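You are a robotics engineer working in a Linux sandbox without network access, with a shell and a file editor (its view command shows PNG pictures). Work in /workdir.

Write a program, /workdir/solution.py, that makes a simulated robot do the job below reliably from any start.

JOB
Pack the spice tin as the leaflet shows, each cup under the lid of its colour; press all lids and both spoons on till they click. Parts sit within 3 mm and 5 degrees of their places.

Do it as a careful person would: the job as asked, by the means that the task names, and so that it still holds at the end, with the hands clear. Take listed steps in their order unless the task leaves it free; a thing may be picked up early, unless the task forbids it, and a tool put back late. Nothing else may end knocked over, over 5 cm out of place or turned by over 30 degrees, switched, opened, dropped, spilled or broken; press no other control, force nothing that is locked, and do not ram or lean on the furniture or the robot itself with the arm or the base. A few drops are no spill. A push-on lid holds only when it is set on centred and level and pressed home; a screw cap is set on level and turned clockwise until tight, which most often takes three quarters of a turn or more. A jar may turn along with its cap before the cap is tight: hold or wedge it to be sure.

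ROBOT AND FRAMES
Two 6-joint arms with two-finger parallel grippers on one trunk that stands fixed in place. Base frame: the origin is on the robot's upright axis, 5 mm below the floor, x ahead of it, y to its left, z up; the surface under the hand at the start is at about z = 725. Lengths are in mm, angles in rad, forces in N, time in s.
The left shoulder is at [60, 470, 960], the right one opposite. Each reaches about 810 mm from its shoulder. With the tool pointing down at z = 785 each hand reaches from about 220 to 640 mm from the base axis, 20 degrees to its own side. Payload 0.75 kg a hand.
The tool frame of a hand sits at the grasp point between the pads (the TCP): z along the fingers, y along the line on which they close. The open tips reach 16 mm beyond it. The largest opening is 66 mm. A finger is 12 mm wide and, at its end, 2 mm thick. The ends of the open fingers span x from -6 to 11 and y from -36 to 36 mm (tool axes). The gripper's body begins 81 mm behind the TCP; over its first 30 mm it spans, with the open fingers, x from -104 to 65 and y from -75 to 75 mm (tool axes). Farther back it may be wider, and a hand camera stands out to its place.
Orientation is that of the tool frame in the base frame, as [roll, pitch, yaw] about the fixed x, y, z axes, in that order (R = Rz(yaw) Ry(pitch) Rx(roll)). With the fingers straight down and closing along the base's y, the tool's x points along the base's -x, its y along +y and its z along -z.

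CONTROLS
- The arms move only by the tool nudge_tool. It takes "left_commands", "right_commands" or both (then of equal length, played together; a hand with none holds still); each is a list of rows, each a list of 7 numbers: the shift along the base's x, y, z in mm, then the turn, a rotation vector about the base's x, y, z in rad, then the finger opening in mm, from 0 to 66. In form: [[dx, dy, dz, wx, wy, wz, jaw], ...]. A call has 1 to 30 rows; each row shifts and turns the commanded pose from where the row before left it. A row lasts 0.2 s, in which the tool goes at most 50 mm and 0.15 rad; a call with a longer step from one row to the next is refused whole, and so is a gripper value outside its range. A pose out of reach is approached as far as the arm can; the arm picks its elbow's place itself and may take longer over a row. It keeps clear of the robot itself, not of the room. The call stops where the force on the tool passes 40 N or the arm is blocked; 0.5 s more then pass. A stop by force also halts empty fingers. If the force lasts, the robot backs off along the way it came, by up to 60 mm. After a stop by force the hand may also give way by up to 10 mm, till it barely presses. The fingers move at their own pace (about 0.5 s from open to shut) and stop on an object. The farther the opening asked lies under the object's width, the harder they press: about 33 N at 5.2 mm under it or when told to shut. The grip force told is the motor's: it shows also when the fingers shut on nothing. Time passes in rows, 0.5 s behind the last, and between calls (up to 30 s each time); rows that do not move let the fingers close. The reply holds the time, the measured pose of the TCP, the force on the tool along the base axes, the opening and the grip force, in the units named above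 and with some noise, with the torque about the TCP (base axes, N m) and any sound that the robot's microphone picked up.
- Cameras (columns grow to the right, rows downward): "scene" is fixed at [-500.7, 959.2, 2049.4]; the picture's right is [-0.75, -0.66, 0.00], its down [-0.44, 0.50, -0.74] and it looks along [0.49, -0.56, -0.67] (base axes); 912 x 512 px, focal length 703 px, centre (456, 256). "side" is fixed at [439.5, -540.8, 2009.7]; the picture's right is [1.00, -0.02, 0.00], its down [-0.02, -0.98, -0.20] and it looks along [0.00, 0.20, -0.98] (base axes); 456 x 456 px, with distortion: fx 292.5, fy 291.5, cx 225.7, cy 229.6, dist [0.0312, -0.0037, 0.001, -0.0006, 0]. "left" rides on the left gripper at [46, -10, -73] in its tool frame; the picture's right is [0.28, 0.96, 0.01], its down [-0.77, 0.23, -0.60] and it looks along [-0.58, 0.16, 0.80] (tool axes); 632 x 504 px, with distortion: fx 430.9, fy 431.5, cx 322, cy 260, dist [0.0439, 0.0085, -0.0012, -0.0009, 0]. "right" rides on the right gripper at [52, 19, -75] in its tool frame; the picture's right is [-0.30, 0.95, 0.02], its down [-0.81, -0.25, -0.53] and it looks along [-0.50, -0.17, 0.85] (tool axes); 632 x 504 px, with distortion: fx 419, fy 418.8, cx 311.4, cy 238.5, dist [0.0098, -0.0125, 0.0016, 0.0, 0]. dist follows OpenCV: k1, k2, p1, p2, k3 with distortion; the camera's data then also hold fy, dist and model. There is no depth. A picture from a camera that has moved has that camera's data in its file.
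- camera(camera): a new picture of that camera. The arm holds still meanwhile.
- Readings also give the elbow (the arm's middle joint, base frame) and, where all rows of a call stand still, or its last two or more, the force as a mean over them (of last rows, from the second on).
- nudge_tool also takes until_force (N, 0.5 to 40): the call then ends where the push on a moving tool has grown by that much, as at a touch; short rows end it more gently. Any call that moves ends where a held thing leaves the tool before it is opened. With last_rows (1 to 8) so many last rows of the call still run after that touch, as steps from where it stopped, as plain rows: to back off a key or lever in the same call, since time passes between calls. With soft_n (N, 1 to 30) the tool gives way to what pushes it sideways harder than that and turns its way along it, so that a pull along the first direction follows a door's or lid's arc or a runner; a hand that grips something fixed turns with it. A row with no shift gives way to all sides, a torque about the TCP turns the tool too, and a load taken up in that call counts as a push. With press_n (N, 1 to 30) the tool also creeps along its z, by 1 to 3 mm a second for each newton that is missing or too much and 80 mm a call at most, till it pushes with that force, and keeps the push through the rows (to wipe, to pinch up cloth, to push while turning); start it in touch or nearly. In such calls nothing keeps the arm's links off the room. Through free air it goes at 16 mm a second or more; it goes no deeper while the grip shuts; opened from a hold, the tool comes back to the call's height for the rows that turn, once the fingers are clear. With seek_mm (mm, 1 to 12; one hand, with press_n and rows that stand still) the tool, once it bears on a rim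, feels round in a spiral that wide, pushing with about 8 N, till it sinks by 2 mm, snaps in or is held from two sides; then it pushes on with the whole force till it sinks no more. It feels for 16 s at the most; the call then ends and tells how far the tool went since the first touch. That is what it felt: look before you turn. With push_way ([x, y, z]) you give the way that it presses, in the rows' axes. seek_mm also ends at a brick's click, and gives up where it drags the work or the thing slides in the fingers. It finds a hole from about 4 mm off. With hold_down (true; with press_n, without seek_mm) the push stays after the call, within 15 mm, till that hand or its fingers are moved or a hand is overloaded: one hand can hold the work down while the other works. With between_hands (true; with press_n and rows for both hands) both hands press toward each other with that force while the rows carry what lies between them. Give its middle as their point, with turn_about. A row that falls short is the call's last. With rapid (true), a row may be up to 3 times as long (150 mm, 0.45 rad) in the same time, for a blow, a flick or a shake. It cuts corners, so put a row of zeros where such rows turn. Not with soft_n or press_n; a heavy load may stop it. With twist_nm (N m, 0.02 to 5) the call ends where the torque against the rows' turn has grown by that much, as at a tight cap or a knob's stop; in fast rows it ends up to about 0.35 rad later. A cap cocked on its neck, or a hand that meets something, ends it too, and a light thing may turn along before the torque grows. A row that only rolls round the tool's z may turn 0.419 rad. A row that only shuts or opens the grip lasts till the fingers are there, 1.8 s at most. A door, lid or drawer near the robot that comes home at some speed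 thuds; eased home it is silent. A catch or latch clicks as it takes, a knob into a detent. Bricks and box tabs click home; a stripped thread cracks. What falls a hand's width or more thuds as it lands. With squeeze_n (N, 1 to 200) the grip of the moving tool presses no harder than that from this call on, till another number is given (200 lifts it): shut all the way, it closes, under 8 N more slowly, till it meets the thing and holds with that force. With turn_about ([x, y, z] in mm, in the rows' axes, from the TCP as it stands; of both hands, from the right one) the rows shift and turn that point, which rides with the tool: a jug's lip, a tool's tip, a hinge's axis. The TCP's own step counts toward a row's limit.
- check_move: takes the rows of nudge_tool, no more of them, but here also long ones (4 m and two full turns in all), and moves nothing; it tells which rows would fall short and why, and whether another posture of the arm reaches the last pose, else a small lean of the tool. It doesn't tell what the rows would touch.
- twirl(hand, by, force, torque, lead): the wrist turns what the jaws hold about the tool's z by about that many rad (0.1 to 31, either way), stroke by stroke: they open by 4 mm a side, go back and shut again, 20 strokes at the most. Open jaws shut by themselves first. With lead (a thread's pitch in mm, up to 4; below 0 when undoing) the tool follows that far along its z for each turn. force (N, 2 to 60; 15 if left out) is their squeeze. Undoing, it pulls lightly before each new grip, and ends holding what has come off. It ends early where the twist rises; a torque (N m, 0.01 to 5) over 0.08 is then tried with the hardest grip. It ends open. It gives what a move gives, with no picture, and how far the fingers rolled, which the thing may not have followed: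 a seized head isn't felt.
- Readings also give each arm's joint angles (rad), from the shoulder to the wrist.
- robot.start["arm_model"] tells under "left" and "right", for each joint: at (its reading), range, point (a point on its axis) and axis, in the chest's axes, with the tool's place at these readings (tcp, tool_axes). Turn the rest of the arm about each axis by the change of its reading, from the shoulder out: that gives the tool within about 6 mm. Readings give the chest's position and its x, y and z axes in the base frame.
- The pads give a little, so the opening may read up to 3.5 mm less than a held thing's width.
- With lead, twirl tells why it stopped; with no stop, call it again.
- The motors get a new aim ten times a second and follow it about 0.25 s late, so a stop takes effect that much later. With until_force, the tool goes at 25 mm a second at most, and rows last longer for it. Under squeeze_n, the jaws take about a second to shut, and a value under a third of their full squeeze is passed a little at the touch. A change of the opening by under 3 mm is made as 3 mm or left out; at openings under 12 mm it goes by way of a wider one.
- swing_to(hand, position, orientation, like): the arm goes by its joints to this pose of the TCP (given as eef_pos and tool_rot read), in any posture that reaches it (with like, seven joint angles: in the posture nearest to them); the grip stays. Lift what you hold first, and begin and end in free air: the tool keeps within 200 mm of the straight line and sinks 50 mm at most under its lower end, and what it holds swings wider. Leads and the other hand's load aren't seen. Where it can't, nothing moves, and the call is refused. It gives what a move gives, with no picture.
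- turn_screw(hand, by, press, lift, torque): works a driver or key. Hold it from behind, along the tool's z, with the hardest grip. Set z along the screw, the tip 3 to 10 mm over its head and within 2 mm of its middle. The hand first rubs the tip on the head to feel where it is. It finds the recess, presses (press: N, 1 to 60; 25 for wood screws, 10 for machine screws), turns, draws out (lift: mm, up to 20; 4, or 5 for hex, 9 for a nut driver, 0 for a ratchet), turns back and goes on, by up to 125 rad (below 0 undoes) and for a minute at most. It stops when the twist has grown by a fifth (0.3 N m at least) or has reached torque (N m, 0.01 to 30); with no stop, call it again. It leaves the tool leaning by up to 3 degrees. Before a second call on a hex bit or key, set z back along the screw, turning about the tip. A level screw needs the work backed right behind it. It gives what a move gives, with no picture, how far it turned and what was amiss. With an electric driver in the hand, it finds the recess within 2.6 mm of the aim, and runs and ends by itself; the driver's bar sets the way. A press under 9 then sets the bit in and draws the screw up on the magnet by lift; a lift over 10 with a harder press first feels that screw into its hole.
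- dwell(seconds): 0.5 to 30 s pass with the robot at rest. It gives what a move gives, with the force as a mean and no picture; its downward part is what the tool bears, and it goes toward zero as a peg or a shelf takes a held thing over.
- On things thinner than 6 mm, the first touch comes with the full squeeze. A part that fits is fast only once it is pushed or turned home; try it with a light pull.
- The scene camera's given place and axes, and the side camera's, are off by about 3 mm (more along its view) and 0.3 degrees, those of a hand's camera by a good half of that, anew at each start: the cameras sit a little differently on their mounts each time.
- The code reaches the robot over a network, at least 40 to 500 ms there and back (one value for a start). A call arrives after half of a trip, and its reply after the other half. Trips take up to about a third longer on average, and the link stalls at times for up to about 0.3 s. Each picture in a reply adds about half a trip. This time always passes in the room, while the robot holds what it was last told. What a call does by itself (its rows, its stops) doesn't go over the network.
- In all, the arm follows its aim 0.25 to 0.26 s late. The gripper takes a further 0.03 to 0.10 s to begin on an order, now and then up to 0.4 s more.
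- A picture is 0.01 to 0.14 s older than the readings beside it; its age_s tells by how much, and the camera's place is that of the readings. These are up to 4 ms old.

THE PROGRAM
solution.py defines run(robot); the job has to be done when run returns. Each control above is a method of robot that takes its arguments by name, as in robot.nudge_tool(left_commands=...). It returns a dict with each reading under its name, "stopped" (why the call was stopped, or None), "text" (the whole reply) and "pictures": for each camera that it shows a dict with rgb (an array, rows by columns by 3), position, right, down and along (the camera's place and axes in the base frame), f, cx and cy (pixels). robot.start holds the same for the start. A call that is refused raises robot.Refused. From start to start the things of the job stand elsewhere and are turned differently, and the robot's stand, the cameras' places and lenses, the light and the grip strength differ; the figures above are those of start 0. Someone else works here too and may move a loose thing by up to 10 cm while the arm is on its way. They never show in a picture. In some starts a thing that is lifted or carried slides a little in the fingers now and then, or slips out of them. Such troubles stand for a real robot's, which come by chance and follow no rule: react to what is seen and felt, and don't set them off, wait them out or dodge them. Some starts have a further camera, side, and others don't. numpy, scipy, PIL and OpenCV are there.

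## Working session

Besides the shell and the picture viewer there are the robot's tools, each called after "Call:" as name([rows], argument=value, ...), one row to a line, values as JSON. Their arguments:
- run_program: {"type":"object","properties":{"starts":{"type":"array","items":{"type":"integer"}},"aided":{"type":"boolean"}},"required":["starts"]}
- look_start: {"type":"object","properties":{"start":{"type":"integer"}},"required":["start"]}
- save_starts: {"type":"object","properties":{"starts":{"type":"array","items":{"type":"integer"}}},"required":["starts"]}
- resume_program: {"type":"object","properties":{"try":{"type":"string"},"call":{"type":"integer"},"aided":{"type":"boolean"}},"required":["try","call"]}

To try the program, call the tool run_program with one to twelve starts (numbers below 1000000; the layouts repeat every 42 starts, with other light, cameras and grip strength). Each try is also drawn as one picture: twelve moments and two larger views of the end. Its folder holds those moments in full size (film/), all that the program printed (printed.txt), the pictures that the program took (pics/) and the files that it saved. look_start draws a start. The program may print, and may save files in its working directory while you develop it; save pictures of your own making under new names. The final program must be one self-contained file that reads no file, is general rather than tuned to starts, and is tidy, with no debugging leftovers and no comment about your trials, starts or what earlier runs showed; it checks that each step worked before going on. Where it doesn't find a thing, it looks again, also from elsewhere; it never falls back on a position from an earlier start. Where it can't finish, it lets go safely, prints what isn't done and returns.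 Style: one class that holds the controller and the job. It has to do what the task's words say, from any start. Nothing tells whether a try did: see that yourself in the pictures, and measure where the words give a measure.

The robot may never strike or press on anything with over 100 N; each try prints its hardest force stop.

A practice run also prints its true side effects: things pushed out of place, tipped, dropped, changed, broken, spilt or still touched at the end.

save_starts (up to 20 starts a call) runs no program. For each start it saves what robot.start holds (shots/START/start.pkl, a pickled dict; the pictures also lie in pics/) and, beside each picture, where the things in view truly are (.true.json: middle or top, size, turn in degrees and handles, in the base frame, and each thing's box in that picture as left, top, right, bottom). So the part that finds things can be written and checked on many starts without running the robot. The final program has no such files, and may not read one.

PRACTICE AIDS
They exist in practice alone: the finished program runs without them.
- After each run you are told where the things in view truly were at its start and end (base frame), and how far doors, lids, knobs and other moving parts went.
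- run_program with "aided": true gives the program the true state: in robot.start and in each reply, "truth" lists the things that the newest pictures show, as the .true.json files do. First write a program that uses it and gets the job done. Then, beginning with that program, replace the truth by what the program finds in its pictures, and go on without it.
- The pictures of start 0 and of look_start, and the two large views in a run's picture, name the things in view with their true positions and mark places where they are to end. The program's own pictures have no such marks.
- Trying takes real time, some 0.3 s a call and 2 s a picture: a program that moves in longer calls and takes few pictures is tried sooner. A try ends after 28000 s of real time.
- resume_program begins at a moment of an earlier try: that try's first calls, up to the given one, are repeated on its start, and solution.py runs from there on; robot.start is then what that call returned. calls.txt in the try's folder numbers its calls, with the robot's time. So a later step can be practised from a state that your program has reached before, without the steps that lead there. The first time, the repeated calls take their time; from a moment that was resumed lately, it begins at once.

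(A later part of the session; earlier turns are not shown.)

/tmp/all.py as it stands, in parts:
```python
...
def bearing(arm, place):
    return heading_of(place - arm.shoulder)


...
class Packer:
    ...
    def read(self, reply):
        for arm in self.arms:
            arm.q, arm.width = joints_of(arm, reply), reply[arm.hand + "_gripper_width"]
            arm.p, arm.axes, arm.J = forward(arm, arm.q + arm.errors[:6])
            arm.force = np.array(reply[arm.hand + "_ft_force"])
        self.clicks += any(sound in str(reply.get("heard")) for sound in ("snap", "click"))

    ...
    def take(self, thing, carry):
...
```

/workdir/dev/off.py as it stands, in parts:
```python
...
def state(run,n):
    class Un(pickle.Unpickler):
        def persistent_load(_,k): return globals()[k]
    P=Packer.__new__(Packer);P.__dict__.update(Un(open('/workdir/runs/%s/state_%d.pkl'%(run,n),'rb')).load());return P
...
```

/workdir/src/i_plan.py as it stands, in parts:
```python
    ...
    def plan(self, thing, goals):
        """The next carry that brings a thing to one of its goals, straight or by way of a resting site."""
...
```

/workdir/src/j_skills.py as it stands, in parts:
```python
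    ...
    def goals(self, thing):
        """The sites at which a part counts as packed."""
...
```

```bash
cd /workdir && cat src/i_plan.py src/j_skills.py
```

```text
    # ------------------------------------------------------------ planning

    def clearance(self, points, ignore):
        """How far each point is from the tin, the parts, the table and the robot's own stand."""
        def beside(across, above):
            return np.hypot(np.maximum(across, 0), np.maximum(above, 0)) + np.minimum(np.maximum(across, above), 0)

        z, middle = points[..., 2], points.reshape(-1, 3).mean(0)
        wall = np.abs(norm(points[..., :2] - self.tin.at[:2]) - (BORE + TIN.radius) / 2 * self.size) - 1.6
        gap = np.minimum(beside(wall, z - self.tin.at[2] - TIN.height * self.size), z - self.table + 1)
        gap = np.minimum(gap, beside(points[..., 0] - STAND[0], np.abs(z - STAND[1]) - STAND[2]))
        for thing in self.parts:
            if thing is not ignore and norm((thing.at - middle)[:2]) < thing.kind.radius + 100:
                for x, radius, top in self.size * np.array(thing.kind.solids):
                    at = thing.at + x * thing.axes[:, 0]
                    gap = np.minimum(gap, beside(norm(points[..., :2] - at[:2]) - radius, z - at[2] - top))
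        return gap

    def pose_costs(self, arm, tips, axes, opening, ignore):
        """How awkward it is to have the fingertips at these places with these axes."""
        p = tips - axes @ TIP
        wrist = p - arm.tool_length * axes[..., 2] - arm.shoulder
        far = np.maximum(norm(wrist), norm(wrist + UP * 35))
        swing = np.abs(wrap(heading_of(axes[..., 1]) - np.pi / 2 - heading_of(wrist)))
        lean = np.arccos(-np.clip(axes[..., 2, 2], -1, 1))
        pitch = (np.arctan2(-axes[..., 2, 2], (axes[..., 2] * way(heading_of(wrist))).sum(-1))
                 - np.arccos(np.minimum(norm(wrist) / arm.span, 1)) + np.arcsin(wrist[..., 2] / norm(wrist)))
        cost = (4 * lean ** 2 + 300 * np.maximum(lean - 0.5, 0) ** 2 + 0.15 * swing ** 2
                + (np.maximum(far - 560, 0) / 35) ** 2 + 30 * np.maximum(0.35 - pitch, 0))
        fine = (far < REACH) & (swing < 2.6)
        if fine.any():
            points = p[fine][:, None] + hand_points(opening) @ axes[fine].transpose(0, 2, 1)
            gap = np.minimum(self.clearance(points, ignore).min(1),
                             np.maximum(self.clutter.query(points[:, -45:], distance_upper_bound=50)[0].min(1) / 6, 1))
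            cost[fine] += 0.35 * np.maximum(4.5 - gap, 0) ** 2 + 20 * np.maximum(-gap, 0)
        return np.where(fine, cost, np.inf)

    def grip_point(self, kind, site, axes):
        """Where the fingertips hold a thing at a site."""
        grip = kind.grip
        return site.at + self.size * (grip.x * site.axes[:, 0] + grip.height * UP + grip.ahead * axes[..., 2] * [1, 1, 0])

    def grip_costs(self, arm, thing, site):
        """The grips on a thing at a site, by heading and lean: their axes and costs."""
        turns = np.arange(0, 2 * np.pi, np.pi if thing.kind is SPOON else np.pi / 12)
        axes = np.array([turn(UP * (heading_of(site.axes[:, 0]) + angle)) for angle in turns])[:, None] @ LEANS
        opening = thing.kind.grip.width * self.size + max(thing.kind.grip.room, 0)
        return axes, self.pose_costs(arm, self.grip_point(thing.kind, site, axes), axes, opening, thing)

    @staticmethod
    def best_carry(arm, thing, site, taking, leaving):
        """The cheapest way to take a thing by one of some grips and to leave it at a site by the same."""
        total = taking[1][:, None] + leaving[1]
        if thing.kind in (GLASS, SPOON):
            total[~np.eye(len(total), dtype=bool)] = np.inf
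        take, leave, lean = np.unravel_index(total.argmin(), total.shape)
        return Record(cost=total.min(), arm=arm, site=site, take=taking[0][take, lean], leave=leaving[0][leave, lean])

    def free_spots(self, radius, ignore):
        """Level places on the table or a tray with nothing within radius."""
        corners = [tray.at + tray.axes[:, :2] @ (tray.kind.half * tray.size * [x, y])
                   for tray in self.trays for x in (-1, 1) for y in (-1, 1)]
        sides = ConvexHull(np.array(corners)[:, :2]).equations
        spots = np.mgrid[200:720:5, -600:600:5, self.table:self.table + 1].reshape(3, -1).T
        rims = np.min([self.outside(tray, spots) for tray in self.trays], 0)
        spots[:, 2] += TRAY_FLOOR * (rims < 0)
        free = ((spots[:, :2] @ sides[:, :2].T + sides[:, 2]).max(1) < 15 - 0.8 * radius) & (np.abs(rims + 6) > radius + 8)
        for thing in self.parts + [self.tin]:
            if thing is not ignore and not (thing.packed and ignore is self.tin):
                for x, reach, _ in self.size * np.array(thing.kind.solids):
                    free &= norm((spots - thing.at - x * thing.axes[:, 0])[:, :2]) > radius + reach
        return spots[free]

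    def resting_sites(self, thing, arms):
        """A few free sites for a thing that are handy for the given arms."""
        spots, sites = self.free_spots(min(thing.kind.radius, 32 if thing.kind is SPOON else 99) * self.size + 8, thing), []
        for _ in range(3):
            if len(spots):
                far = np.max([norm((spots - arm.shoulder)[:, :2]) for arm in arms], 0)
                spot = spots[np.argmin(np.maximum(far, 520) + 0.05 * norm(spots - thing.at))]
                spots = spots[norm(spots - spot) > 35]
                for heading in np.arange(0, 2 * np.pi, np.pi / 12 if thing.kind in (GLASS, SPOON) else 7):
                    sites.append(Record(at=spot - thing.kind.grip.x * way(heading), axes=turn(UP * heading), packed=False))
        return sites

    def plan(self, thing, goals):
        """The next carry that brings a thing to one of its goals, straight or by way of a resting site."""
        taking = {arm.hand: self.grip_costs(arm, thing, thing) for arm in self.arms}
        leaving = {arm.hand: [self.grip_costs(arm, thing, goal) for goal in goals] for arm in self.arms}
        carries = [self.best_carry(arm, thing, goal, taking[arm.hand], grips)
                   for arm in self.arms for goal, grips in zip(goals, leaving[arm.hand])]
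        for first, second in product(self.arms, repeat=2):
            least = taking[first.hand][2].min() + min(grips[2].min() for grips in leaving[second.hand]) + DETOUR
            if least < min(carry.cost for carry in carries):
                for site in self.resting_sites(thing, (first, second)):
                    carry = self.best_carry(first, thing, site, taking[first.hand], self.grip_costs(first, thing, site))
                    onward = self.grip_costs(second, thing, site)
                    carry.cost += DETOUR + min(self.best_carry(second, thing, None, onward, grips).cost
                                               for grips in leaving[second.hand])
                    carries.append(carry)
        return min(carries, key=lambda carry: carry.cost)

    # ------------------------------------------------------------ the places in the tin

    def slot(self, index):
        """Where the foot of a cup belongs."""
        outward = way(self.heading + (index - 1) * np.pi / 3) * (index > 0)
        return self.tin.at + self.size * (UP * TIN_FLOOR + RING * outward)

    def gap_for(self, cup):
        """The spot near a cup's slot where it best passes its neighbours and the wall."""
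        slot = self.slot(self.cups.index(cup))
        spots = slot + np.mgrid[-4:4.1:0.2, -4:4.1:0.2, 0:1].reshape(3, -1).T
        room = [(BORE - CUP.radius) * self.size - norm((spots - self.tin.at)[:, :2])]
        room += [norm((spots - other.at)[:, :2]) - 2 * CUP.radius * self.size for other in self.cups if other.packed]
        return spots[np.argmin((np.maximum(1.5 - np.array(room), 0) ** 2).sum(0) + 0.3 * norm(spots - slot) ** 2)]

    def clips(self):
        """The sites of the two spoons on the glass lid."""
        axes = self.glass.axes @ turn(UP * np.pi * (self.glass.axes[:, 1] @ way(self.heading) > 0))
        return [Record(at=self.glass.at + self.size * axes @ [-SPOON.grip.x, y, SPOON_SEAT], axes=axes, packed=True)
                for y in (-CLIP, CLIP)]

    def base_of(self, thing):
        """What a part is set on."""
        return self.cups[self.lids.index(thing)] if thing.kind is LID else self.glass if thing.kind is SPOON else self.tin

    def goals(self, thing):
        """The sites at which a part counts as packed."""
        if thing.kind is SPOON:
            return [clip for clip in self.clips() if all(norm(clip.at - spoon.at) > 20 or not spoon.packed for spoon in self.spoons)]
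        if thing.kind is GLASS:
            return [Record(at=self.tin.at + UP * GLASS_SEAT * self.size, axes=turn(UP * (self.heading + angle)), packed=True)
                    for angle in (-np.pi / 2, np.pi / 2)]
        at = self.gap_for(thing) if thing.kind is CUP else self.base_of(thing).at + UP * LID_SEAT * self.size
        return [Record(at=at, axes=np.eye(3), packed=True)]

    def tops(self):
        """What shows of each packed cup: its lid, or else the cup."""
        return [lid if lid.packed else cup for cup, lid in zip(self.cups, self.lids) if cup.packed]

    def see_tin(self, views):
        """Sets the tin and what is packed where close views show them. Returns the things that were found."""
        before = {thing: thing.at for thing in self.parts + [self.tin] if thing.packed}
        shown = [self.glass] if self.glass.packed else [self.tin] + self.tops()
        found = [thing for thing in shown if self.locate(views, thing, 12)]
        if not found:
            return found
        shift = np.median([thing.at - before[thing] for thing in found], 0)
        for thing in before.keys() - found:
            thing.at = thing.at + shift
        for cup, lid in zip(self.cups, self.lids):
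            if lid.packed:
                cup.at = lid.at - UP * LID_SEAT * self.size
        turns = [wrap(heading_of(cup.at - self.tin.at) - heading_of(self.slot(i) - self.tin.at))
                 for i, cup in enumerate(self.cups) if i and cup.packed]
        self.heading += np.mean(turns or 0)
        return found

    # ------------------------------------------------------------ handling the parts

    def inspect(self, arm, thing, axes):
        """A view of a thing from a short way back along the fingers."""
        arm.jaw = OPEN
        self.travel(arm, self.grip_point(thing.kind, thing, axes) - axes @ [-5, 0, 60 + thing.kind.radius], axes)
        return self.look(arm)

    def grasp(self, arm, thing, axes):
        kind, expected = thing.kind, thing.axes
        views = [self.inspect(arm, thing, axes)]
        if not (thing in self.see_tin(views) if thing.packed else self.locate(views, thing, 12)):
            raise Trouble(f"the {thing.name} is not where it was")
        if kind in (GLASS, SPOON):
            change = heading_of((thing.axes @ expected.T)[:, 0])
            if abs(change) > 0.15:
                raise Trouble(f"the {thing.name} has turned")
            axes = turn(UP * change) @ axes
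        tips, width = self.grip_point(kind, thing, axes), kind.grip.width * self.size
        above = tips + UP * ((kind.height - kind.grip.height) * self.size + 5)
        arm.jaw = width + kind.grip.room
        self.move(arm, (above + UP * 25 - axes @ TIP, axes, 20), (above + UP * 8 - axes @ TIP, axes, 8))
        self.guide(arm, TIP, above, axes, 1.5)
        if self.guide(arm, TIP, tips, axes, 1.0)[2] > 2:
            raise Trouble(f"the fingers did not get down to the {thing.name}")
        self.set_jaws(arm, max(width - 9 * np.sign(kind.grip.room), 0))
        if abs(arm.width - width) > 6:
            raise Trouble(f"the fingers missed the {thing.name}")
        arm.load, thing.packed = thing, False
        arm.hold_axes = axes.T @ thing.axes
        arm.hold = arm.axes.T @ (thing.at - arm.p) * [1, 0, 1]

    def hold_pose(self, arm, site, axes):
        """The tool's axes, near the given ones, at which its load stands as at the site."""
        level = site.axes @ arm.hold_axes.T
        if arm.load.kind in (CUP, LID):
            level = turn(UP * (heading_of(axes[:, 1]) - heading_of(level[:, 1]))) @ level
        return level

    def vantage(self, arm, view, thing, place, axes):
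        """The tool place near the given one from which a thing shows best past the load in the view."""
        places = place + np.mgrid[-70:71:10, -70:71:10, 0:1].reshape(3, -1).T
        edge = thing.at + thing.size * thing.kind.outline[:, :3] @ thing.axes.T
        seen = sample(view, project(view, (edge - places[:, None]) @ axes @ view.axes.T + view.p))[1].mean(1)
        costs = self.pose_costs(arm, places + axes @ TIP, np.tile(axes, (len(places), 1, 1)), arm.width, arm.load)
        return places[np.argmax(np.minimum(seen, 0.85) - 0.002 * norm(places - place) - np.minimum(costs, 50) / 20)]

    def bring(self, carry):
        """Carries the load over its site. Returns the site as a close look shows it, and the tool's axes for it."""
        arm, site, thing = carry.arm, carry.site, carry.arm.load
        self.rise(arm, 55)
        view, base = self.see_load(arm), self.base_of(thing)
        height = max(self.tin.at[2] + TIN.height * self.size + (50 if thing.kind is SPOON else 22), site.at[2] + 45)
        place = np.r_[site.at[:2], height] - carry.leave @ arm.hold
        self.travel(arm, self.vantage(arm, view, base, place, carry.leave) if site.packed else place, carry.leave)
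        view = self.see_load(arm)
        if site.packed:
            if base not in self.see_tin([view]):
                raise Trouble(f"the {base.name} is not where it was")
            site = min(self.goals(thing), key=lambda goal: norm(goal.at - site.at) + np.abs(goal.axes - site.axes).sum())
        axes = self.hold_pose(arm, site, carry.leave)
        inward = (self.tin.at - site.at) * [0.06, 0.06, 0] * site.packed
        self.move(arm, (np.r_[site.at[:2], height - 8] + inward - axes @ arm.hold, axes, 15))
        self.guide(arm, arm.hold, site.at + inward / 2 + UP * (thing.kind.entry * self.size + 14), axes, 2.0)
        return site, axes

    def lower(self, arm, site, axes):
        """Lines the load up just over its site and lets it down."""
        entry = arm.load.kind.entry * self.size * site.packed
        self.guide(arm, arm.hold, site.at + UP * (entry + 5), axes, 0.6 if site.packed else 3, 7)
        if entry > 15:
            if self.guide(arm, arm.hold, site.at + UP * (entry - 7), axes, 3, 1)[2] > 4.5:
                raise Trouble(f"the {arm.load.name} caught on its neighbours")
            self.guide(arm, arm.hold, site.at + UP * 7, axes, 1.5)
        self.guide(arm, arm.hold, site.at + UP, axes, 3, 1)

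    def press(self, arm, goal, clicks):
        """Bears down harder and harder on the load, keeping it over the goal, till it has clicked."""
        slack = arm.aim - arm.q
        for _ in range(16):
            if self.clicks > clicks or arm.force[2] > 30:
                break
            lever, J = arm.axes @ arm.hold, arm.J.copy()
            J[:3] += np.cross(J[3:].T, lever).T
            aside = np.linalg.solve(J, np.r_[0.7 * (goal - arm.p - lever)[:2], 0, 0, 0, 0])
            self.send(arm, [arm.aim + aside - 3 * J[2] / STIFFNESS] * 2)
        self.send(arm, [arm.q + slack] * 2)
        if self.clicks == clicks:
            raise Trouble(f"the {arm.load.name} did not click")

    def settle(self, arm, goal):
        """Takes the weight of the load and eases it to the goal."""
        axes = arm.axes
        goal = np.r_[goal[:2], (arm.p + axes @ arm.hold)[2] + 1]
        self.move(arm, (arm.p + UP * 3, axes, 2))
        self.guide(arm, arm.hold, goal, axes, 0.6, 6)

    def release(self, arm, site):
        thing, arm.load = arm.load, None
        thing.at, thing.axes, thing.packed = np.r_[(arm.p + arm.axes @ arm.hold)[:2], site.at[2]], site.axes, site.packed
        self.set_jaws(arm, thing.kind.grip.width * self.size + thing.kind.grip.room)
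        self.rise(arm, 40)

    def put(self, carry):
        arm, thing = carry.arm, carry.arm.load
        site, axes = self.bring(carry)
        clicks = self.clicks
        self.lower(arm, site, axes)
        if thing.kind is CUP or not site.packed:
            self.guide(arm, arm.hold, self.slot(self.cups.index(thing)) if site.packed else site.at, axes, 0.6 if site.packed else 3, 6)
        else:
            self.press(arm, site.at, clicks)
            if thing.kind is LID:
                self.settle(arm, self.slot(self.lids.index(thing)))
        self.release(arm, site)
```

```bash
cd /workdir && cat dev/x_dev.py dev/x_job.py dev/off.py dev/build.py dev/mock.py; cat v/mont.py; ls runs | tail -30
```

```text
import pickle,time,copy,os
np.set_printoptions(precision=1,suppress=True,linewidth=200)
def _draw(v,t,o,before=None):
    im=(v.rgb*(0.7+0.3*v.clear[...,None])).clip(0,255).astype(np.uint8);P=t.at+t.size*o[:,:3]@t.axes.T
    f=(np.cross(o[:,3:6]@t.axes.T,t.axes[:,2])*(v.C-P)).sum(1)>0
    for u in project(v,P-np.outer(f*o[:,6]*t.size,t.axes[:,2])): cv2.circle(im,tuple((u*8).round().astype(int)),6,(0,255,255),-1,cv2.LINE_AA,3)
    return im
_fit=fit
def fit(views,thing,slack,outline=None,tin=None):
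    a=thing.at;r=_fit(views,thing,slack,outline,tin)
    if len(views)==1 and hasattr(views[0],'n'):
        v=views[0];v.k=getattr(v,'k',0)+1;im=_draw(v,thing,thing.kind.outline if outline is None else outline)
        cv2.putText(im,'%d %.2f %.2f %s'%(v.n,*r,thing.at-a),(5,20),0,.6,(255,0,255),2);cv2.imwrite('fit_%03d_%d.jpg'%(v.n,v.k),im[...,::-1])
    return r
class Spy:
    def __init__(s,robot): s.r=robot;s.start=robot.start;s.Refused=robot.Refused;s.n=0;s.T={t['name']:t for t in robot.start.get('truth',[])};s.f=open('trace.txt','w');s.last=robot.start
    def __getattr__(s,name):
        def call(**k):
            if s.n>1500: raise SystemExit('too many calls')
            r=getattr(s.r,name)(**k);s.n+=1;s.T.update({t['name']:t for t in r.get('truth',[])})
            if 'clock' in r and 'left_eef_pos' in r:
                s.last=r;x={k:v for k,v in r.items() if v and 'joints allow' not in k and not k.startswith(('left_','right_','left joints','right joints','chest','clock','text','truth','pictures'))}
                if x: print('  !',s.n,str(x)[:300]);print('  !',s.n,x,file=s.f)
            return r
        return call
class Dev(Packer):
    def look(s,arm):
        v=Packer.look(s,arm);v.n=s.robot.n
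        if s.parts:
            w=copy.copy(v);w.rgb=w.rgb.astype(np.uint8);w.arm=None;w.hand=arm.hand;pickle.dump(w.__dict__,open('view_%03d.pkl'%v.n,'wb'))
        return v
    def move(s,arm,*legs,**k):
        try: Packer.move(s,arm,*legs,**k)
        finally: print(s.robot.n,s.robot.last['clock'],arm.hand[0],'goal',legs[-1][0],'miss',arm.p-legs[-1][0],turn_of(arm.axes@legs[-1][1].T)*1e3,'F',arm.force,'w',arm.width,'spare',(arm.aim-arm.q-lead(arm,arm.q,arm.sense))*1e3,file=s.robot.f,flush=True)
    def save(s,tag):
        K=['TIN','CUP','LID','GLASS','SPOON','CUP_TRAY','LID_TRAY']
        class Pk(pickle.Pickler):
            def persistent_id(_,o):
                if o is Record: return 'Record'
                for k in K:
                    if o is globals()[k]: return k
        Pk(open('state_%d.pkl'%s.robot.n,'wb')).dump({k:v for k,v in s.__dict__.items() if k not in('robot','views')});print('== saved',s.robot.n,tag,'t',s.robot.last['clock'])
    def load(s,run,n):
        class Un(pickle.Unpickler):
            def persistent_load(_,k): return globals()[k]
        s.__dict__.update(Un(open('/workdir/runs/%s/state_%d.pkl'%(run,n),'rb')).load());s.robot.n=n;s.views=[]
SP=dict(zip(COLOURS,'salt turmeric mustard chilli cardamom masala cumin'.split()))
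def true(P,name):
    T=P.robot.T;c,k=(name.split()+[''])[:2];n='glass tin lid' if c=='glass' else SP[c]+' cup' if k=='cup' else c+' cup lid'
    f=lambda t:np.r_[t['centre'][:2],t['foot_top_z'][0]]
    return (f(T[n])-f(T['round spice tin']),T[n]['tilt']) if n in T else None
def resume(robot,run,n):
    P=Dev.__new__(Dev);P.robot=Spy(robot);P.load(run,n);return P
def _wrap(name,after):
    def f(s,*a,**k):
        arm=a[0] if hasattr(a[0],'hand') else None;pre=(getattr(arm,'hold',0),getattr(arm,'hold_axes',np.eye(3)),s.robot.n)
        r=getattr(Packer,name)(s,*a,**k);after(s,a,r,pre);return r
    setattr(Dev,name,f)
def _t(s,*a): print('   ',s.robot.n,*a,file=s.robot.f,flush=True)
_wrap('see_load',lambda s,a,r,pre:_t(s,'HOLD',a[0].load.name,'w',a[0].width,a[0].hold-pre[0],turn_of(a[0].hold_axes@pre[1].T)*1e3))
_wrap('guide',lambda s,a,r,pre:_t(s,'GUIDE',r,'tol',a[4],'calls',s.robot.n-pre[2]))
_wrap('see_tin',lambda s,a,r,pre:_t(s,'SEE',s.tin.at,'head %.1f'%np.degrees(s.heading),[t.name for t in r],np.array([norm((c.at-s.slot(i))[:2]) for i,c in enumerate(s.cups) if c.packed])))
def _send(s,arm,aims):
    try: Packer.send(s,arm,aims)
    finally:
        if getattr(s,'goal',None) is not None: _t(s,'PRESS',arm.p+arm.axes@arm.hold-s.goal,'F',turn(-UP*bearing(arm,arm.p))@arm.force,arm.width,s.robot.last.get('heard'))
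def _press(s,arm,goal,*a):
    s.goal=goal;_t(s,'PRESS0',arm.p+arm.axes@arm.hold-s.goal,'F',turn(-UP*bearing(arm,arm.p))@arm.force)
    try: return Packer.press(s,arm,goal,*a)
    finally: s.goal=None
Dev.send=_send;Dev.press=_press
def report(P):
    T=P.robot.T;c=np.array([true(P,t.name)[0][:2] for t in P.cups]);k=[i for i,t in enumerate(P.cups) if t.packed and i]
    if not k: return
    h=np.angle(np.mean([np.exp(1j*(heading_of(c[i])-(i-1)*np.pi/3)) for i in k]))
    print('   true err',np.array([norm(c[i]-(i>0)*55.6*P.size*way(h+(i-1)*np.pi/3)[:2]) for i in [0]+k]),'believed',np.array([norm((P.cups[i].at-P.slot(i))[:2]) for i in [0]+k]),'tin',T['round spice tin']['centre'][:2])
def one(P,t):
    while not t.packed:
        carry=P.plan(t,P.goals(t));a=carry.arm;print(t.name,round(carry.cost,1),a.hand,carry.take[:,2],carry.leave[:,2],'' if carry.site.packed else carry.site.at)
        P.grasp(a,t,carry.take);P.put(carry);report(P);P.save(t.name)
def run(robot):
    P=resume(robot,'016_start35',66);P.heading=bearing(P.left,P.tin.at)+np.pi/2
    for t in P.cups+P.lids: one(P,t)
import sys,pickle,glob,time,copy;sys.path.insert(0,'/workdir/dev')
import numpy as np
np.set_printoptions(precision=2,suppress=True,linewidth=200)
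from plot import *
_s=''.join(open(f).read() for f in sorted(glob.glob('/workdir/src/*.py')));open('/tmp/all.py','w').write(_s);exec(compile(_s,'/tmp/all.py','exec'))
def load6(st):
    L=pickle.load(open(f'/workdir/runs/006_start{st}/log.pkl','rb'));S=L[0][2]
    arms={h:arm_of(S,h) for h in HANDS};V=[]
    errs,pts=pickle.load(open(f'/workdir/v/cal{st}.pkl','rb'))
    for h,e in zip(HANDS,errs):
        a=arms[h];a.errors=e.copy();a.errors[6:9]+=a.eye-turn(e[9:])@a.eye
    T={}
    for i,e in enumerate(L[1:]):
        n,k,r=e[:3]
        if n=='camera':
            h=k['camera']
            if h not in arms or (st==0 and i<52): continue
            v=view_of(r['pictures'][h],arms[h]);hide_fingers(v,3);T.update({t['name']:t for t in r.get('truth',[])});v.call=i+1;V.append(v)
        elif 'left_eef_pos' in r:
            for h,a in arms.items(): a.q=joints_of(a,r);a.width=r[h+'_gripper_width']
    return T,arms,V
def draw(v,things,k=1,outline=None):
    im=cv2.resize((v.rgb*(0.6+0.4*v.clear[...,None])).clip(0,255).astype(np.uint8),None,fx=k,fy=k,interpolation=cv2.INTER_CUBIC)
    for t in things:
        o=t.kind.outline if outline is None else outline
        P=t.at+t.size*o[:,:3]@t.axes.T
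        f=(np.cross(o[:,3:6]@t.axes.T,t.axes[:,2])*(v.C-P)).sum(1)>0
        for u in project(v,P-np.outer(f*o[:,6]*t.size,t.axes[:,2])): cv2.circle(im,tuple((((u+.5)*k-.5)*8).round().astype(int)),7,(0,255,255),-1,cv2.LINE_AA,3)
    return im
def crop(v,t,n=380,outline=None):
    u=project(v,t.at+UP*t.kind.height/2);r=1.3*t.kind.radius*v.K[0,0]/((t.at-v.C)@v.R[:,2]);k=n/2/r
    w=copy.copy(v);M=np.array([[k,0,n/2-k*u[0]],[0,k,n/2-k*u[1]],[0,0,1]]);w.K=M@v.K
    w.rgb=cv2.warpAffine(v.rgb,M[:2],(n,n),flags=cv2.INTER_CUBIC);w.clear=cv2.warpAffine(v.clear,M[:2],(n,n))
    return draw(w,[t],outline=outline)
def load(run,tags=None):
    import json
    S,log,pics=pickle.load(open(f'/workdir/runs/{run}/log.pkl','rb'));arms=[arm_of(S,h) for h in HANDS];V=[]
    for h,tag,q,w,p in pics:
        if tags and tag not in tags: continue
        a=arms[HANDS.index(h)];a.q=q;a.width=w;v=view_of(p,a);hide_fingers(v,6);v.tag=tag;V.append(v)
    return {t['name']:t for t in S['truth']},arms,V,log,S
def load14(st):
    T,arms,V,log,S=load(f'014_start{st}');E,SL,pts=pickle.load(open(f'/workdir/v/c14_{st}.pkl','rb'))
    for a,e in zip(arms,E): a.errors=e
    for v,s in zip(V,SL): v.slop=s;pose_view(v)
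    return T,arms,V,pts,S
def near(V,c,n=10,r=20): return sorted([v for v in V if sample(v,project(v,(c+r*way(np.arange(12)))[None]))[1].mean()>.8],key=lambda v:norm(v.C-c))[:n]
def foot(t): return np.r_[t['centre'][:2],t['foot_top_z'][0]]
def state(run,n):
    class Un(pickle.Unpickler):
        def persistent_load(_,k): return globals()[k]
    P=Packer.__new__(Packer);P.__dict__.update(Un(open('/workdir/runs/%s/state_%d.pkl'%(run,n),'rb')).load());return P
def view(run,n):
    v=Record(**pickle.load(open('/workdir/runs/%s/view_%03d.pkl'%(run,n),'rb')));v.rgb=v.rgb.astype(np.float32);return v
def truth(st): 
    import json
    T={}
    for f in glob.glob(f'/workdir/shots/{st}/pics/*.true.json'):
        j=json.load(open(f));T.update({t['name']:t for t in (j if isinstance(j,list) else j['things'])})
    return T
def polar(v,c,r0,r1,step=.1,n=360):
    rr=np.arange(r0,r1,step);P=c+rr[:,None,None]*way(np.arange(n)*2*np.pi/n)[None];col,s=sample(v,project(v,P));return rr,col,s
import sys,glob
s=''.join(open(f).read() for f in sorted(glob.glob('/workdir/src/*.py')))
for f in sys.argv[1:]: s+='\n\n'+open('/workdir/dev/'+f).read()
open('/workdir/solution.py','w').write(s);compile(s,'solution.py','exec')
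exec(open('/workdir/dev/off.py').read())
class Mock:
    class Refused(Exception): pass
    def __init__(s,st):
        s.start=pickle.load(open(f'/workdir/shots/{st}/start.pkl','rb'));s.a={h:arm_of(s.start,h) for h in HANDS};s.t=0;s.n=0
        for a in s.a.values(): a.c=a.q+lead(a,a.q,0);a.cp,a.cR,_=forward(a,a.c);a.limits[0,2]=a.straight+.05;a.maxjump=0
    def reply(s):
        r={'stopped':None,'text':'','clock':s.t};s.n+=1
        for h,a in s.a.items():
            p,R,_=forward(a,a.q);r.update({h+'_eef_pos':p.round(1).tolist(),h+'_tool_rot':Rotation.from_matrix(R).as_euler('xyz').round(3).tolist(),h+'_ft_force':[0,0,0],h+'_gripper_width':a.width,h+'_finger_force':0,h+'_joint angles':np.insert(a.q,2,0).round(3).tolist()})
        return r
    def step(s,a):
        c=inverse(a,a.cp,a.cR,a.c);j=abs(c-a.c).max()
        if j>.4: print('JUMP',a.hand,j,a.cp,c)
        a.c=c;lo=c-lead(a,a.q,1.2);hi=c-lead(a,a.q,-1.2);a.q=np.clip(a.q,lo,hi)
    def nudge_tool(s,**k):
        for h,a in s.a.items():
            rows=k.get(h+'_commands',[]);assert len(rows)<=30
            for r in rows:
                r=np.array(r);assert norm(r[:3])<=50 and norm(r[3:6])<=.15 and 0<=r[6]<=66
                a.cp=a.cp+r[:3];a.cR=turn(r[3:6])@a.cR;a.width=r[6];s.step(a);s.t+=.2
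        s.t+=.7;return s.reply()
    def swing_to(s,hand,position,orientation,like=None):
        a=s.a[hand];a.cp=np.array(position);a.cR=Rotation.from_euler('xyz',orientation).as_matrix();s.step(a);return s.reply()
    def camera(s,camera):
        p=dict(s.start['pictures'][camera])
        if camera in s.a:
            a=s.a[camera];t,R,_=forward(a,a.q);L=R@a.eye_axes;p.update(position=t+R@a.eye,right=L[:,0],down=L[:,1],along=L[:,2])
        return {'pictures':{camera:p}}
if __name__=='__main__':
    import os;os.chdir('/tmp');exec(open('/workdir/dev/'+sys.argv[1]).read());m=Mock(int(sys.argv[2]));t=time.time();run(m);print('sim',m.t,'calls',m.n,'cpu',time.time()-t)
import sys
from PIL import Image, ImageDraw
# usage: mont.py out cols scale files...
out,cols,sc=sys.argv[1],int(sys.argv[2]),float(sys.argv[3])
ims=[Image.open(f).convert('RGB') for f in sys.argv[4:]]
ims=[m.resize((int(m.width*sc),int(m.height*sc)),Image.LANCZOS) for m in ims]
w=max(m.width for m in ims);h=max(m.height for m in ims)
c=Image.new('RGB',(w*cols,h*((len(ims)+cols-1)//cols)))
for i,m in enumerate(ims):
    ImageDraw.Draw(m).text((3,3),sys.argv[4+i].split('/')[-1],fill=(0,255,255))
    c.paste(m,(w*(i%cols),h*(i//cols)))
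c.save(out)
005_start0
006_start0
006_start12
006_start5
007_start0
009_start0
010_start0
011_start0
012_start0
012_start12
012_start9
013_start0
014_start11
014_start2
014_start24
014_start27
014_start30
014_start9
015_start11
016_start35
017_start35
018_start35
019_start35
020_start35
021_start0
021_start2
021_start35
022_start35
023_start35
024_start35
```

View /workdir/start0/pics/000_side.png

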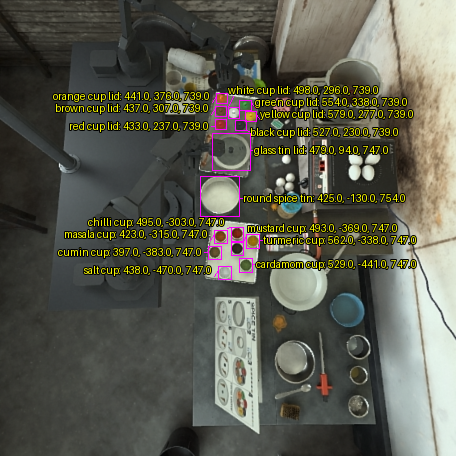

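```bash
cd /workdir && sed -i 's/least = taking\[first.hand\]\[2\].min() + min(grips\[2\].min()/least = taking[first.hand][1].min() + min(grips[1].min()/' src/i_plan.py && grep -n "least =" src/i_plan.py && python dev/build.py x_dev.py x_job.py && cat > /tmp/t.py <<'E'
exec(open('/workdir/dev/off.py').read())
P=state('016_start35',66);P.heading=bearing(P.left,P.tin.at)+np.pi/2
for t in P.cups+P.lids+[P.glass]+P.spoons:
    while not t.packed:
        t0=time.time();c=P.plan(t,P.goals(t));print(t.name,round(c.cost,1),c.arm.hand,c.take[:,2],c.leave[:,2],c.site.packed,round(time.time()-t0,2))
        t.at,t.axes,t.packed=c.site.at,c.site.axes,c.site.packed
print(P.__dict__.keys())
E
python /tmp/t.py
```

```text
94:            least = taking[first.hand][1].min() + min(grips[1].min() for grips in leaving[second.hand]) + DETOUR
white cup 0.0 right [ 0.  0. -1.] [ 0.  0. -1.] True 0.04
yellow cup 0.0 right [ 0.  0. -1.] [ 0.  0. -1.] True 0.04
black cup 0.0 right [ 0.  0. -1.] [ 0.  0. -1.] True 0.11
red cup 0.3 right [ 0.  0. -1.] [ 0.  0. -1.] True 0.12
green cup 0.0 right [ 0.  0. -1.] [ 0.  0. -1.] True 0.06
orange cup 0.1 right [ 0.  0. -1.] [ 0.  0. -1.] True 0.05
brown cup 0.3 right [ 0.  0. -1.] [ 0.  0. -1.] True 0.05
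white lid 0.7 left [-0.   -0.18 -0.98] [ 0.09 -0.16 -0.98] True 0.1
yellow lid 0.4 left [ 0.16 -0.09 -0.98] [ 0.09 -0.16 -0.98] True 0.11
black lid 0.0 left [ 0.  0. -1.] [ 0.  0. -1.] True 0.18
red lid 0.0 left [ 0.  0. -1.] [ 0.  0. -1.] True 0.19
green lid 0.4 left [ 0.17 -0.05 -0.98] [ 0.09 -0.16 -0.98] True 0.12
orange lid 1.6 left [ 0.25  0.25 -0.94] [ 0.18 -0.31 -0.94] True 0.12
brown lid 1.6 left [ 0.31  0.18 -0.94] [ 0.18 -0.31 -0.94] True 0.15
glass lid 0.5 left [ 0.01 -0.18 -0.98] [ 0.12 -0.13 -0.98] True 0.35
first spoon 2.8 right [-0.05  0.23 -0.97] [ 0.11 -0.21 -0.97] True 0.03
second spoon 6.1 left [-0.02  0.12 -0.99] [ 0.08  0.08 -0.99] False 0.96
second spoon 1.6 left [ 0.08  0.08 -0.99] [ 0.06 -0.11 -0.99] True 0.02
dict_keys(['arms', 'right', 'left', 'parts', 'trays', 'clicks', 'table', 'tin', 'size', 'cups', 'lids', 'glass', 'spoons', 'clutter', 'heading'])
```

Call:
resume_program(try="016_start35", call=66, aided=true)

```text
start 35: the program ran to its end; ended at 738 s after 380 calls; force stops 0; side effects: none; picture: runs/025_start35/film.png
truly, at the start (base frame, mm): round spice tin middle [346.0, -61.0, 754.0], turned 167.0 degrees; salt cup middle [428.0, -335.0, 748.0], turned 54.0 degrees; turmeric cup middle [303.0, -365.0, 748.0], turned 18.0 degrees; mustard cup middle [374.0, -386.0, 748.0], turned 109.0 degrees; chilli cup middle [429.0, -222.0, 748.0], turned 92.0 degrees; cardamom cup middle [366.0, -318.0, 748.0], turned 86.0 degrees; masala cup middle [360.0, -224.0, 748.0], turned 10.0 degrees; cumin cup middle [293.0, -292.0, 748.0], turned 163.0 degrees; white cup lid middle [315.0, 426.0, 739.0], turned -94.0 degrees; yellow cup lid middle [417.0, 298.0, 739.0], turned 69.0 degrees; black cup lid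 middle [387.0, 419.0, 739.0], turned 107.0 degrees; red cup lid middle [299.0, 361.0, 739.0], turned 74.0 degrees; green cup lid middle [429.0, 362.0, 739.0], turned 80.0 degrees; orange cup lid middle [359.0, 348.0, 739.0], turned -54.0 degrees; brown cup lid middle [339.0, 288.0, 739.0], turned 155.0 degrees; glass tin lid middle [388.0, 162.0, 747.0], turned -13.0 degrees
truly, at the end (base frame, mm): round spice tin middle [347.0, -61.0, 754.0], turned 167.0 degrees; salt cup middle [347.0, -60.0, 748.0], turned 96.0 degrees; turmeric cup middle [396.0, -37.0, 748.0], turned 17.0 degrees; mustard cup middle [350.0, -7.0, 748.0], turned -176.0 degrees; chilli cup middle [302.0, -31.0, 748.0], turned 47.0 degrees; cardamom cup middle [297.0, -84.0, 748.0], turned 104.0 degrees; masala cup middle [343.0, -115.0, 748.0], turned 40.0 degrees; cumin cup middle [390.0, -92.0, 748.0], turned 107.0 degrees; white cup lid middle [347.0, -60.0, 769.0], turned -71.0 degrees; yellow cup lid middle [396.0, -37.0, 769.0], turned 41.0 degrees; black cup lid middle [350.0, -7.0, 769.0], turned 64.0 degrees; red cup lid middle [302.0, -31.0, 769.0], turned 45.0 degrees; green cup lid middle [297.0, -84.0, 769.0], turned 27.0 degrees; orange cup lid middle [343.0, -115.0, 769.0], turned -162.0 degrees; brown cup lid middle [390.0, -92.0, 769.0], turned 68.0 degrees; glass tin lid middle [388.0, 162.0, 747.0], turned -13.0 degrees
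e cup 0.0 right [ 0.  0. -1.] [ 0.  0. -1.] 
== saved 89 white cup t 190.2
yellow cup 0.0 right [ 0.  0. -1.] [ 0.  0. -1.] 
   true err [1.  0.3] believed [0.2 0.5] tin [347.0, -61.0]
== saved 114 yellow cup t 230.2
black cup 0.0 right [ 0.  0. -1.] [ 0.  0. -1.] 
   true err [0.  0.7 1.3] believed [0.7 0.3 0.3] tin [347.0, -60.0]
== saved 144 black cup t 276.9
red cup 0.3 right [ 0.  0. -1.] [ 0.  0. -1.] 
   true err [0.  0.8 1.3 0.9] believed [0.6 0.5 0.6 0.4] tin [347.0, -60.0]
== saved 175 red cup t 324.8
green cup 0.0 right [ 0.  0. -1.] [ 0.  0. -1.] 
   true err [0.  0.7 1.3 1.  0.6] believed [0.6 0.9 0.7 0.4 1.9] tin [347.0, -60.0]
== saved 201 green cup t 365.4
orange cup 0.0 right [ 0.  0. -1.] [ 0.  0. -1.] 
   true err [0.  0.7 1.3 1.  0.6 0.3] believed [0.8 0.5 0.5 0.9 0.6 0.2] tin [347.0, -60.0]
== saved 221 orange cup t 398.1
brown cup 0.3 right [ 0.  0. -1.] [ 0.  0. -1.] 
   true err [0.  0.7 1.3 1.  0.6 0.3 0.6] believed [0.7 0.7 0.2 0.5 1.  0.6 0.4] tin [347.0, -60.0]
== saved 243 brown cup t 437.1
white lid 0.7 left [-0.  -0.2 -1. ] [ 0.1 -0.2 -1. ] 
  ! 263 {'heard': 'snap'}
   true err [2.  0.7 1.3 1.  0.5 0.3 0.4] believed [0.8 0.7 0.5 0.6 0.8 0.5 0.5] tin [347.0, -60.0]
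== saved 270 white lid t 481.5
yellow lid 0.3 left [ 0.2 -0.1 -1. ] [ 0.1 -0.2 -1. ] 
  ! 293 {'heard': 'snap'}
   true err [2.  2.  1.4 1.2 0.2 0.6 0.3] believed [0.7 0.9 0.5 0.5 0.9 0.5 0.3] tin [347.0, -60.0]
== saved 299 yellow lid t 521.4
black lid 0.0 left [ 0.  0. -1.] [ 0.  0. -1.] 
  ! 326 {'heard': 'snap'}
   true err [2.  2.  1.4 1.2 0.2 0.6 0.3] believed [0.6 0.4 0.1 0.7 0.7 0.5 0.5] tin [347.0, -60.0]
== saved 331 black lid t 565.3
red lid 0.0 left [ 0.  0. -1.] [ 0.  0. -1.] 
  ! 352 {'heard': 'snap'}
   true err [2.  2.  1.4 1.2 0.2 0.6 0.3] believed [0.6 1.3 0.6 0.8 0.7 0.5 0.5] tin [347.0, -60.0]
== saved 356 red lid t 601.3
green lid 0.3 left [ 0.2 -0.  -1. ] [ 0.  -0.2 -1. ] 
  ! 381 {'heard': 'snap'}
   true err [2.  2.1 1.3 1.8 0.2 0.9 1. ] believed [1.1 1.9 0.4 0.7 0.1 0.9 0.5] tin [346.0, -60.0]
== saved 386 green lid t 643.6
orange lid 1.5 left [ 0.2  0.2 -0.9] [ 0.2 -0.3 -0.9] 
  ! 409 {'heard': 'snap'}
   true err [1.  1.8 1.2 1.1 0.3 1.2 1.1] believed [1.1 1.8 0.4 0.8 0.3 0.9 0.8] tin [346.0, -60.0]
== saved 416 orange lid t 691.0
brown lid 1.5 left [ 0.3  0.2 -0.9] [ 0.2 -0.3 -0.9] 
  ! 441 {'heard': 'snap'}
   true err [1.  0.5 1.1 0.7 1.1 0.3 1.9] believed [1.1 1.7 0.5 0.9 0.2 0.5 1.2] tin [347.0, -61.0]
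== saved 446 brown lid t 737.6
```

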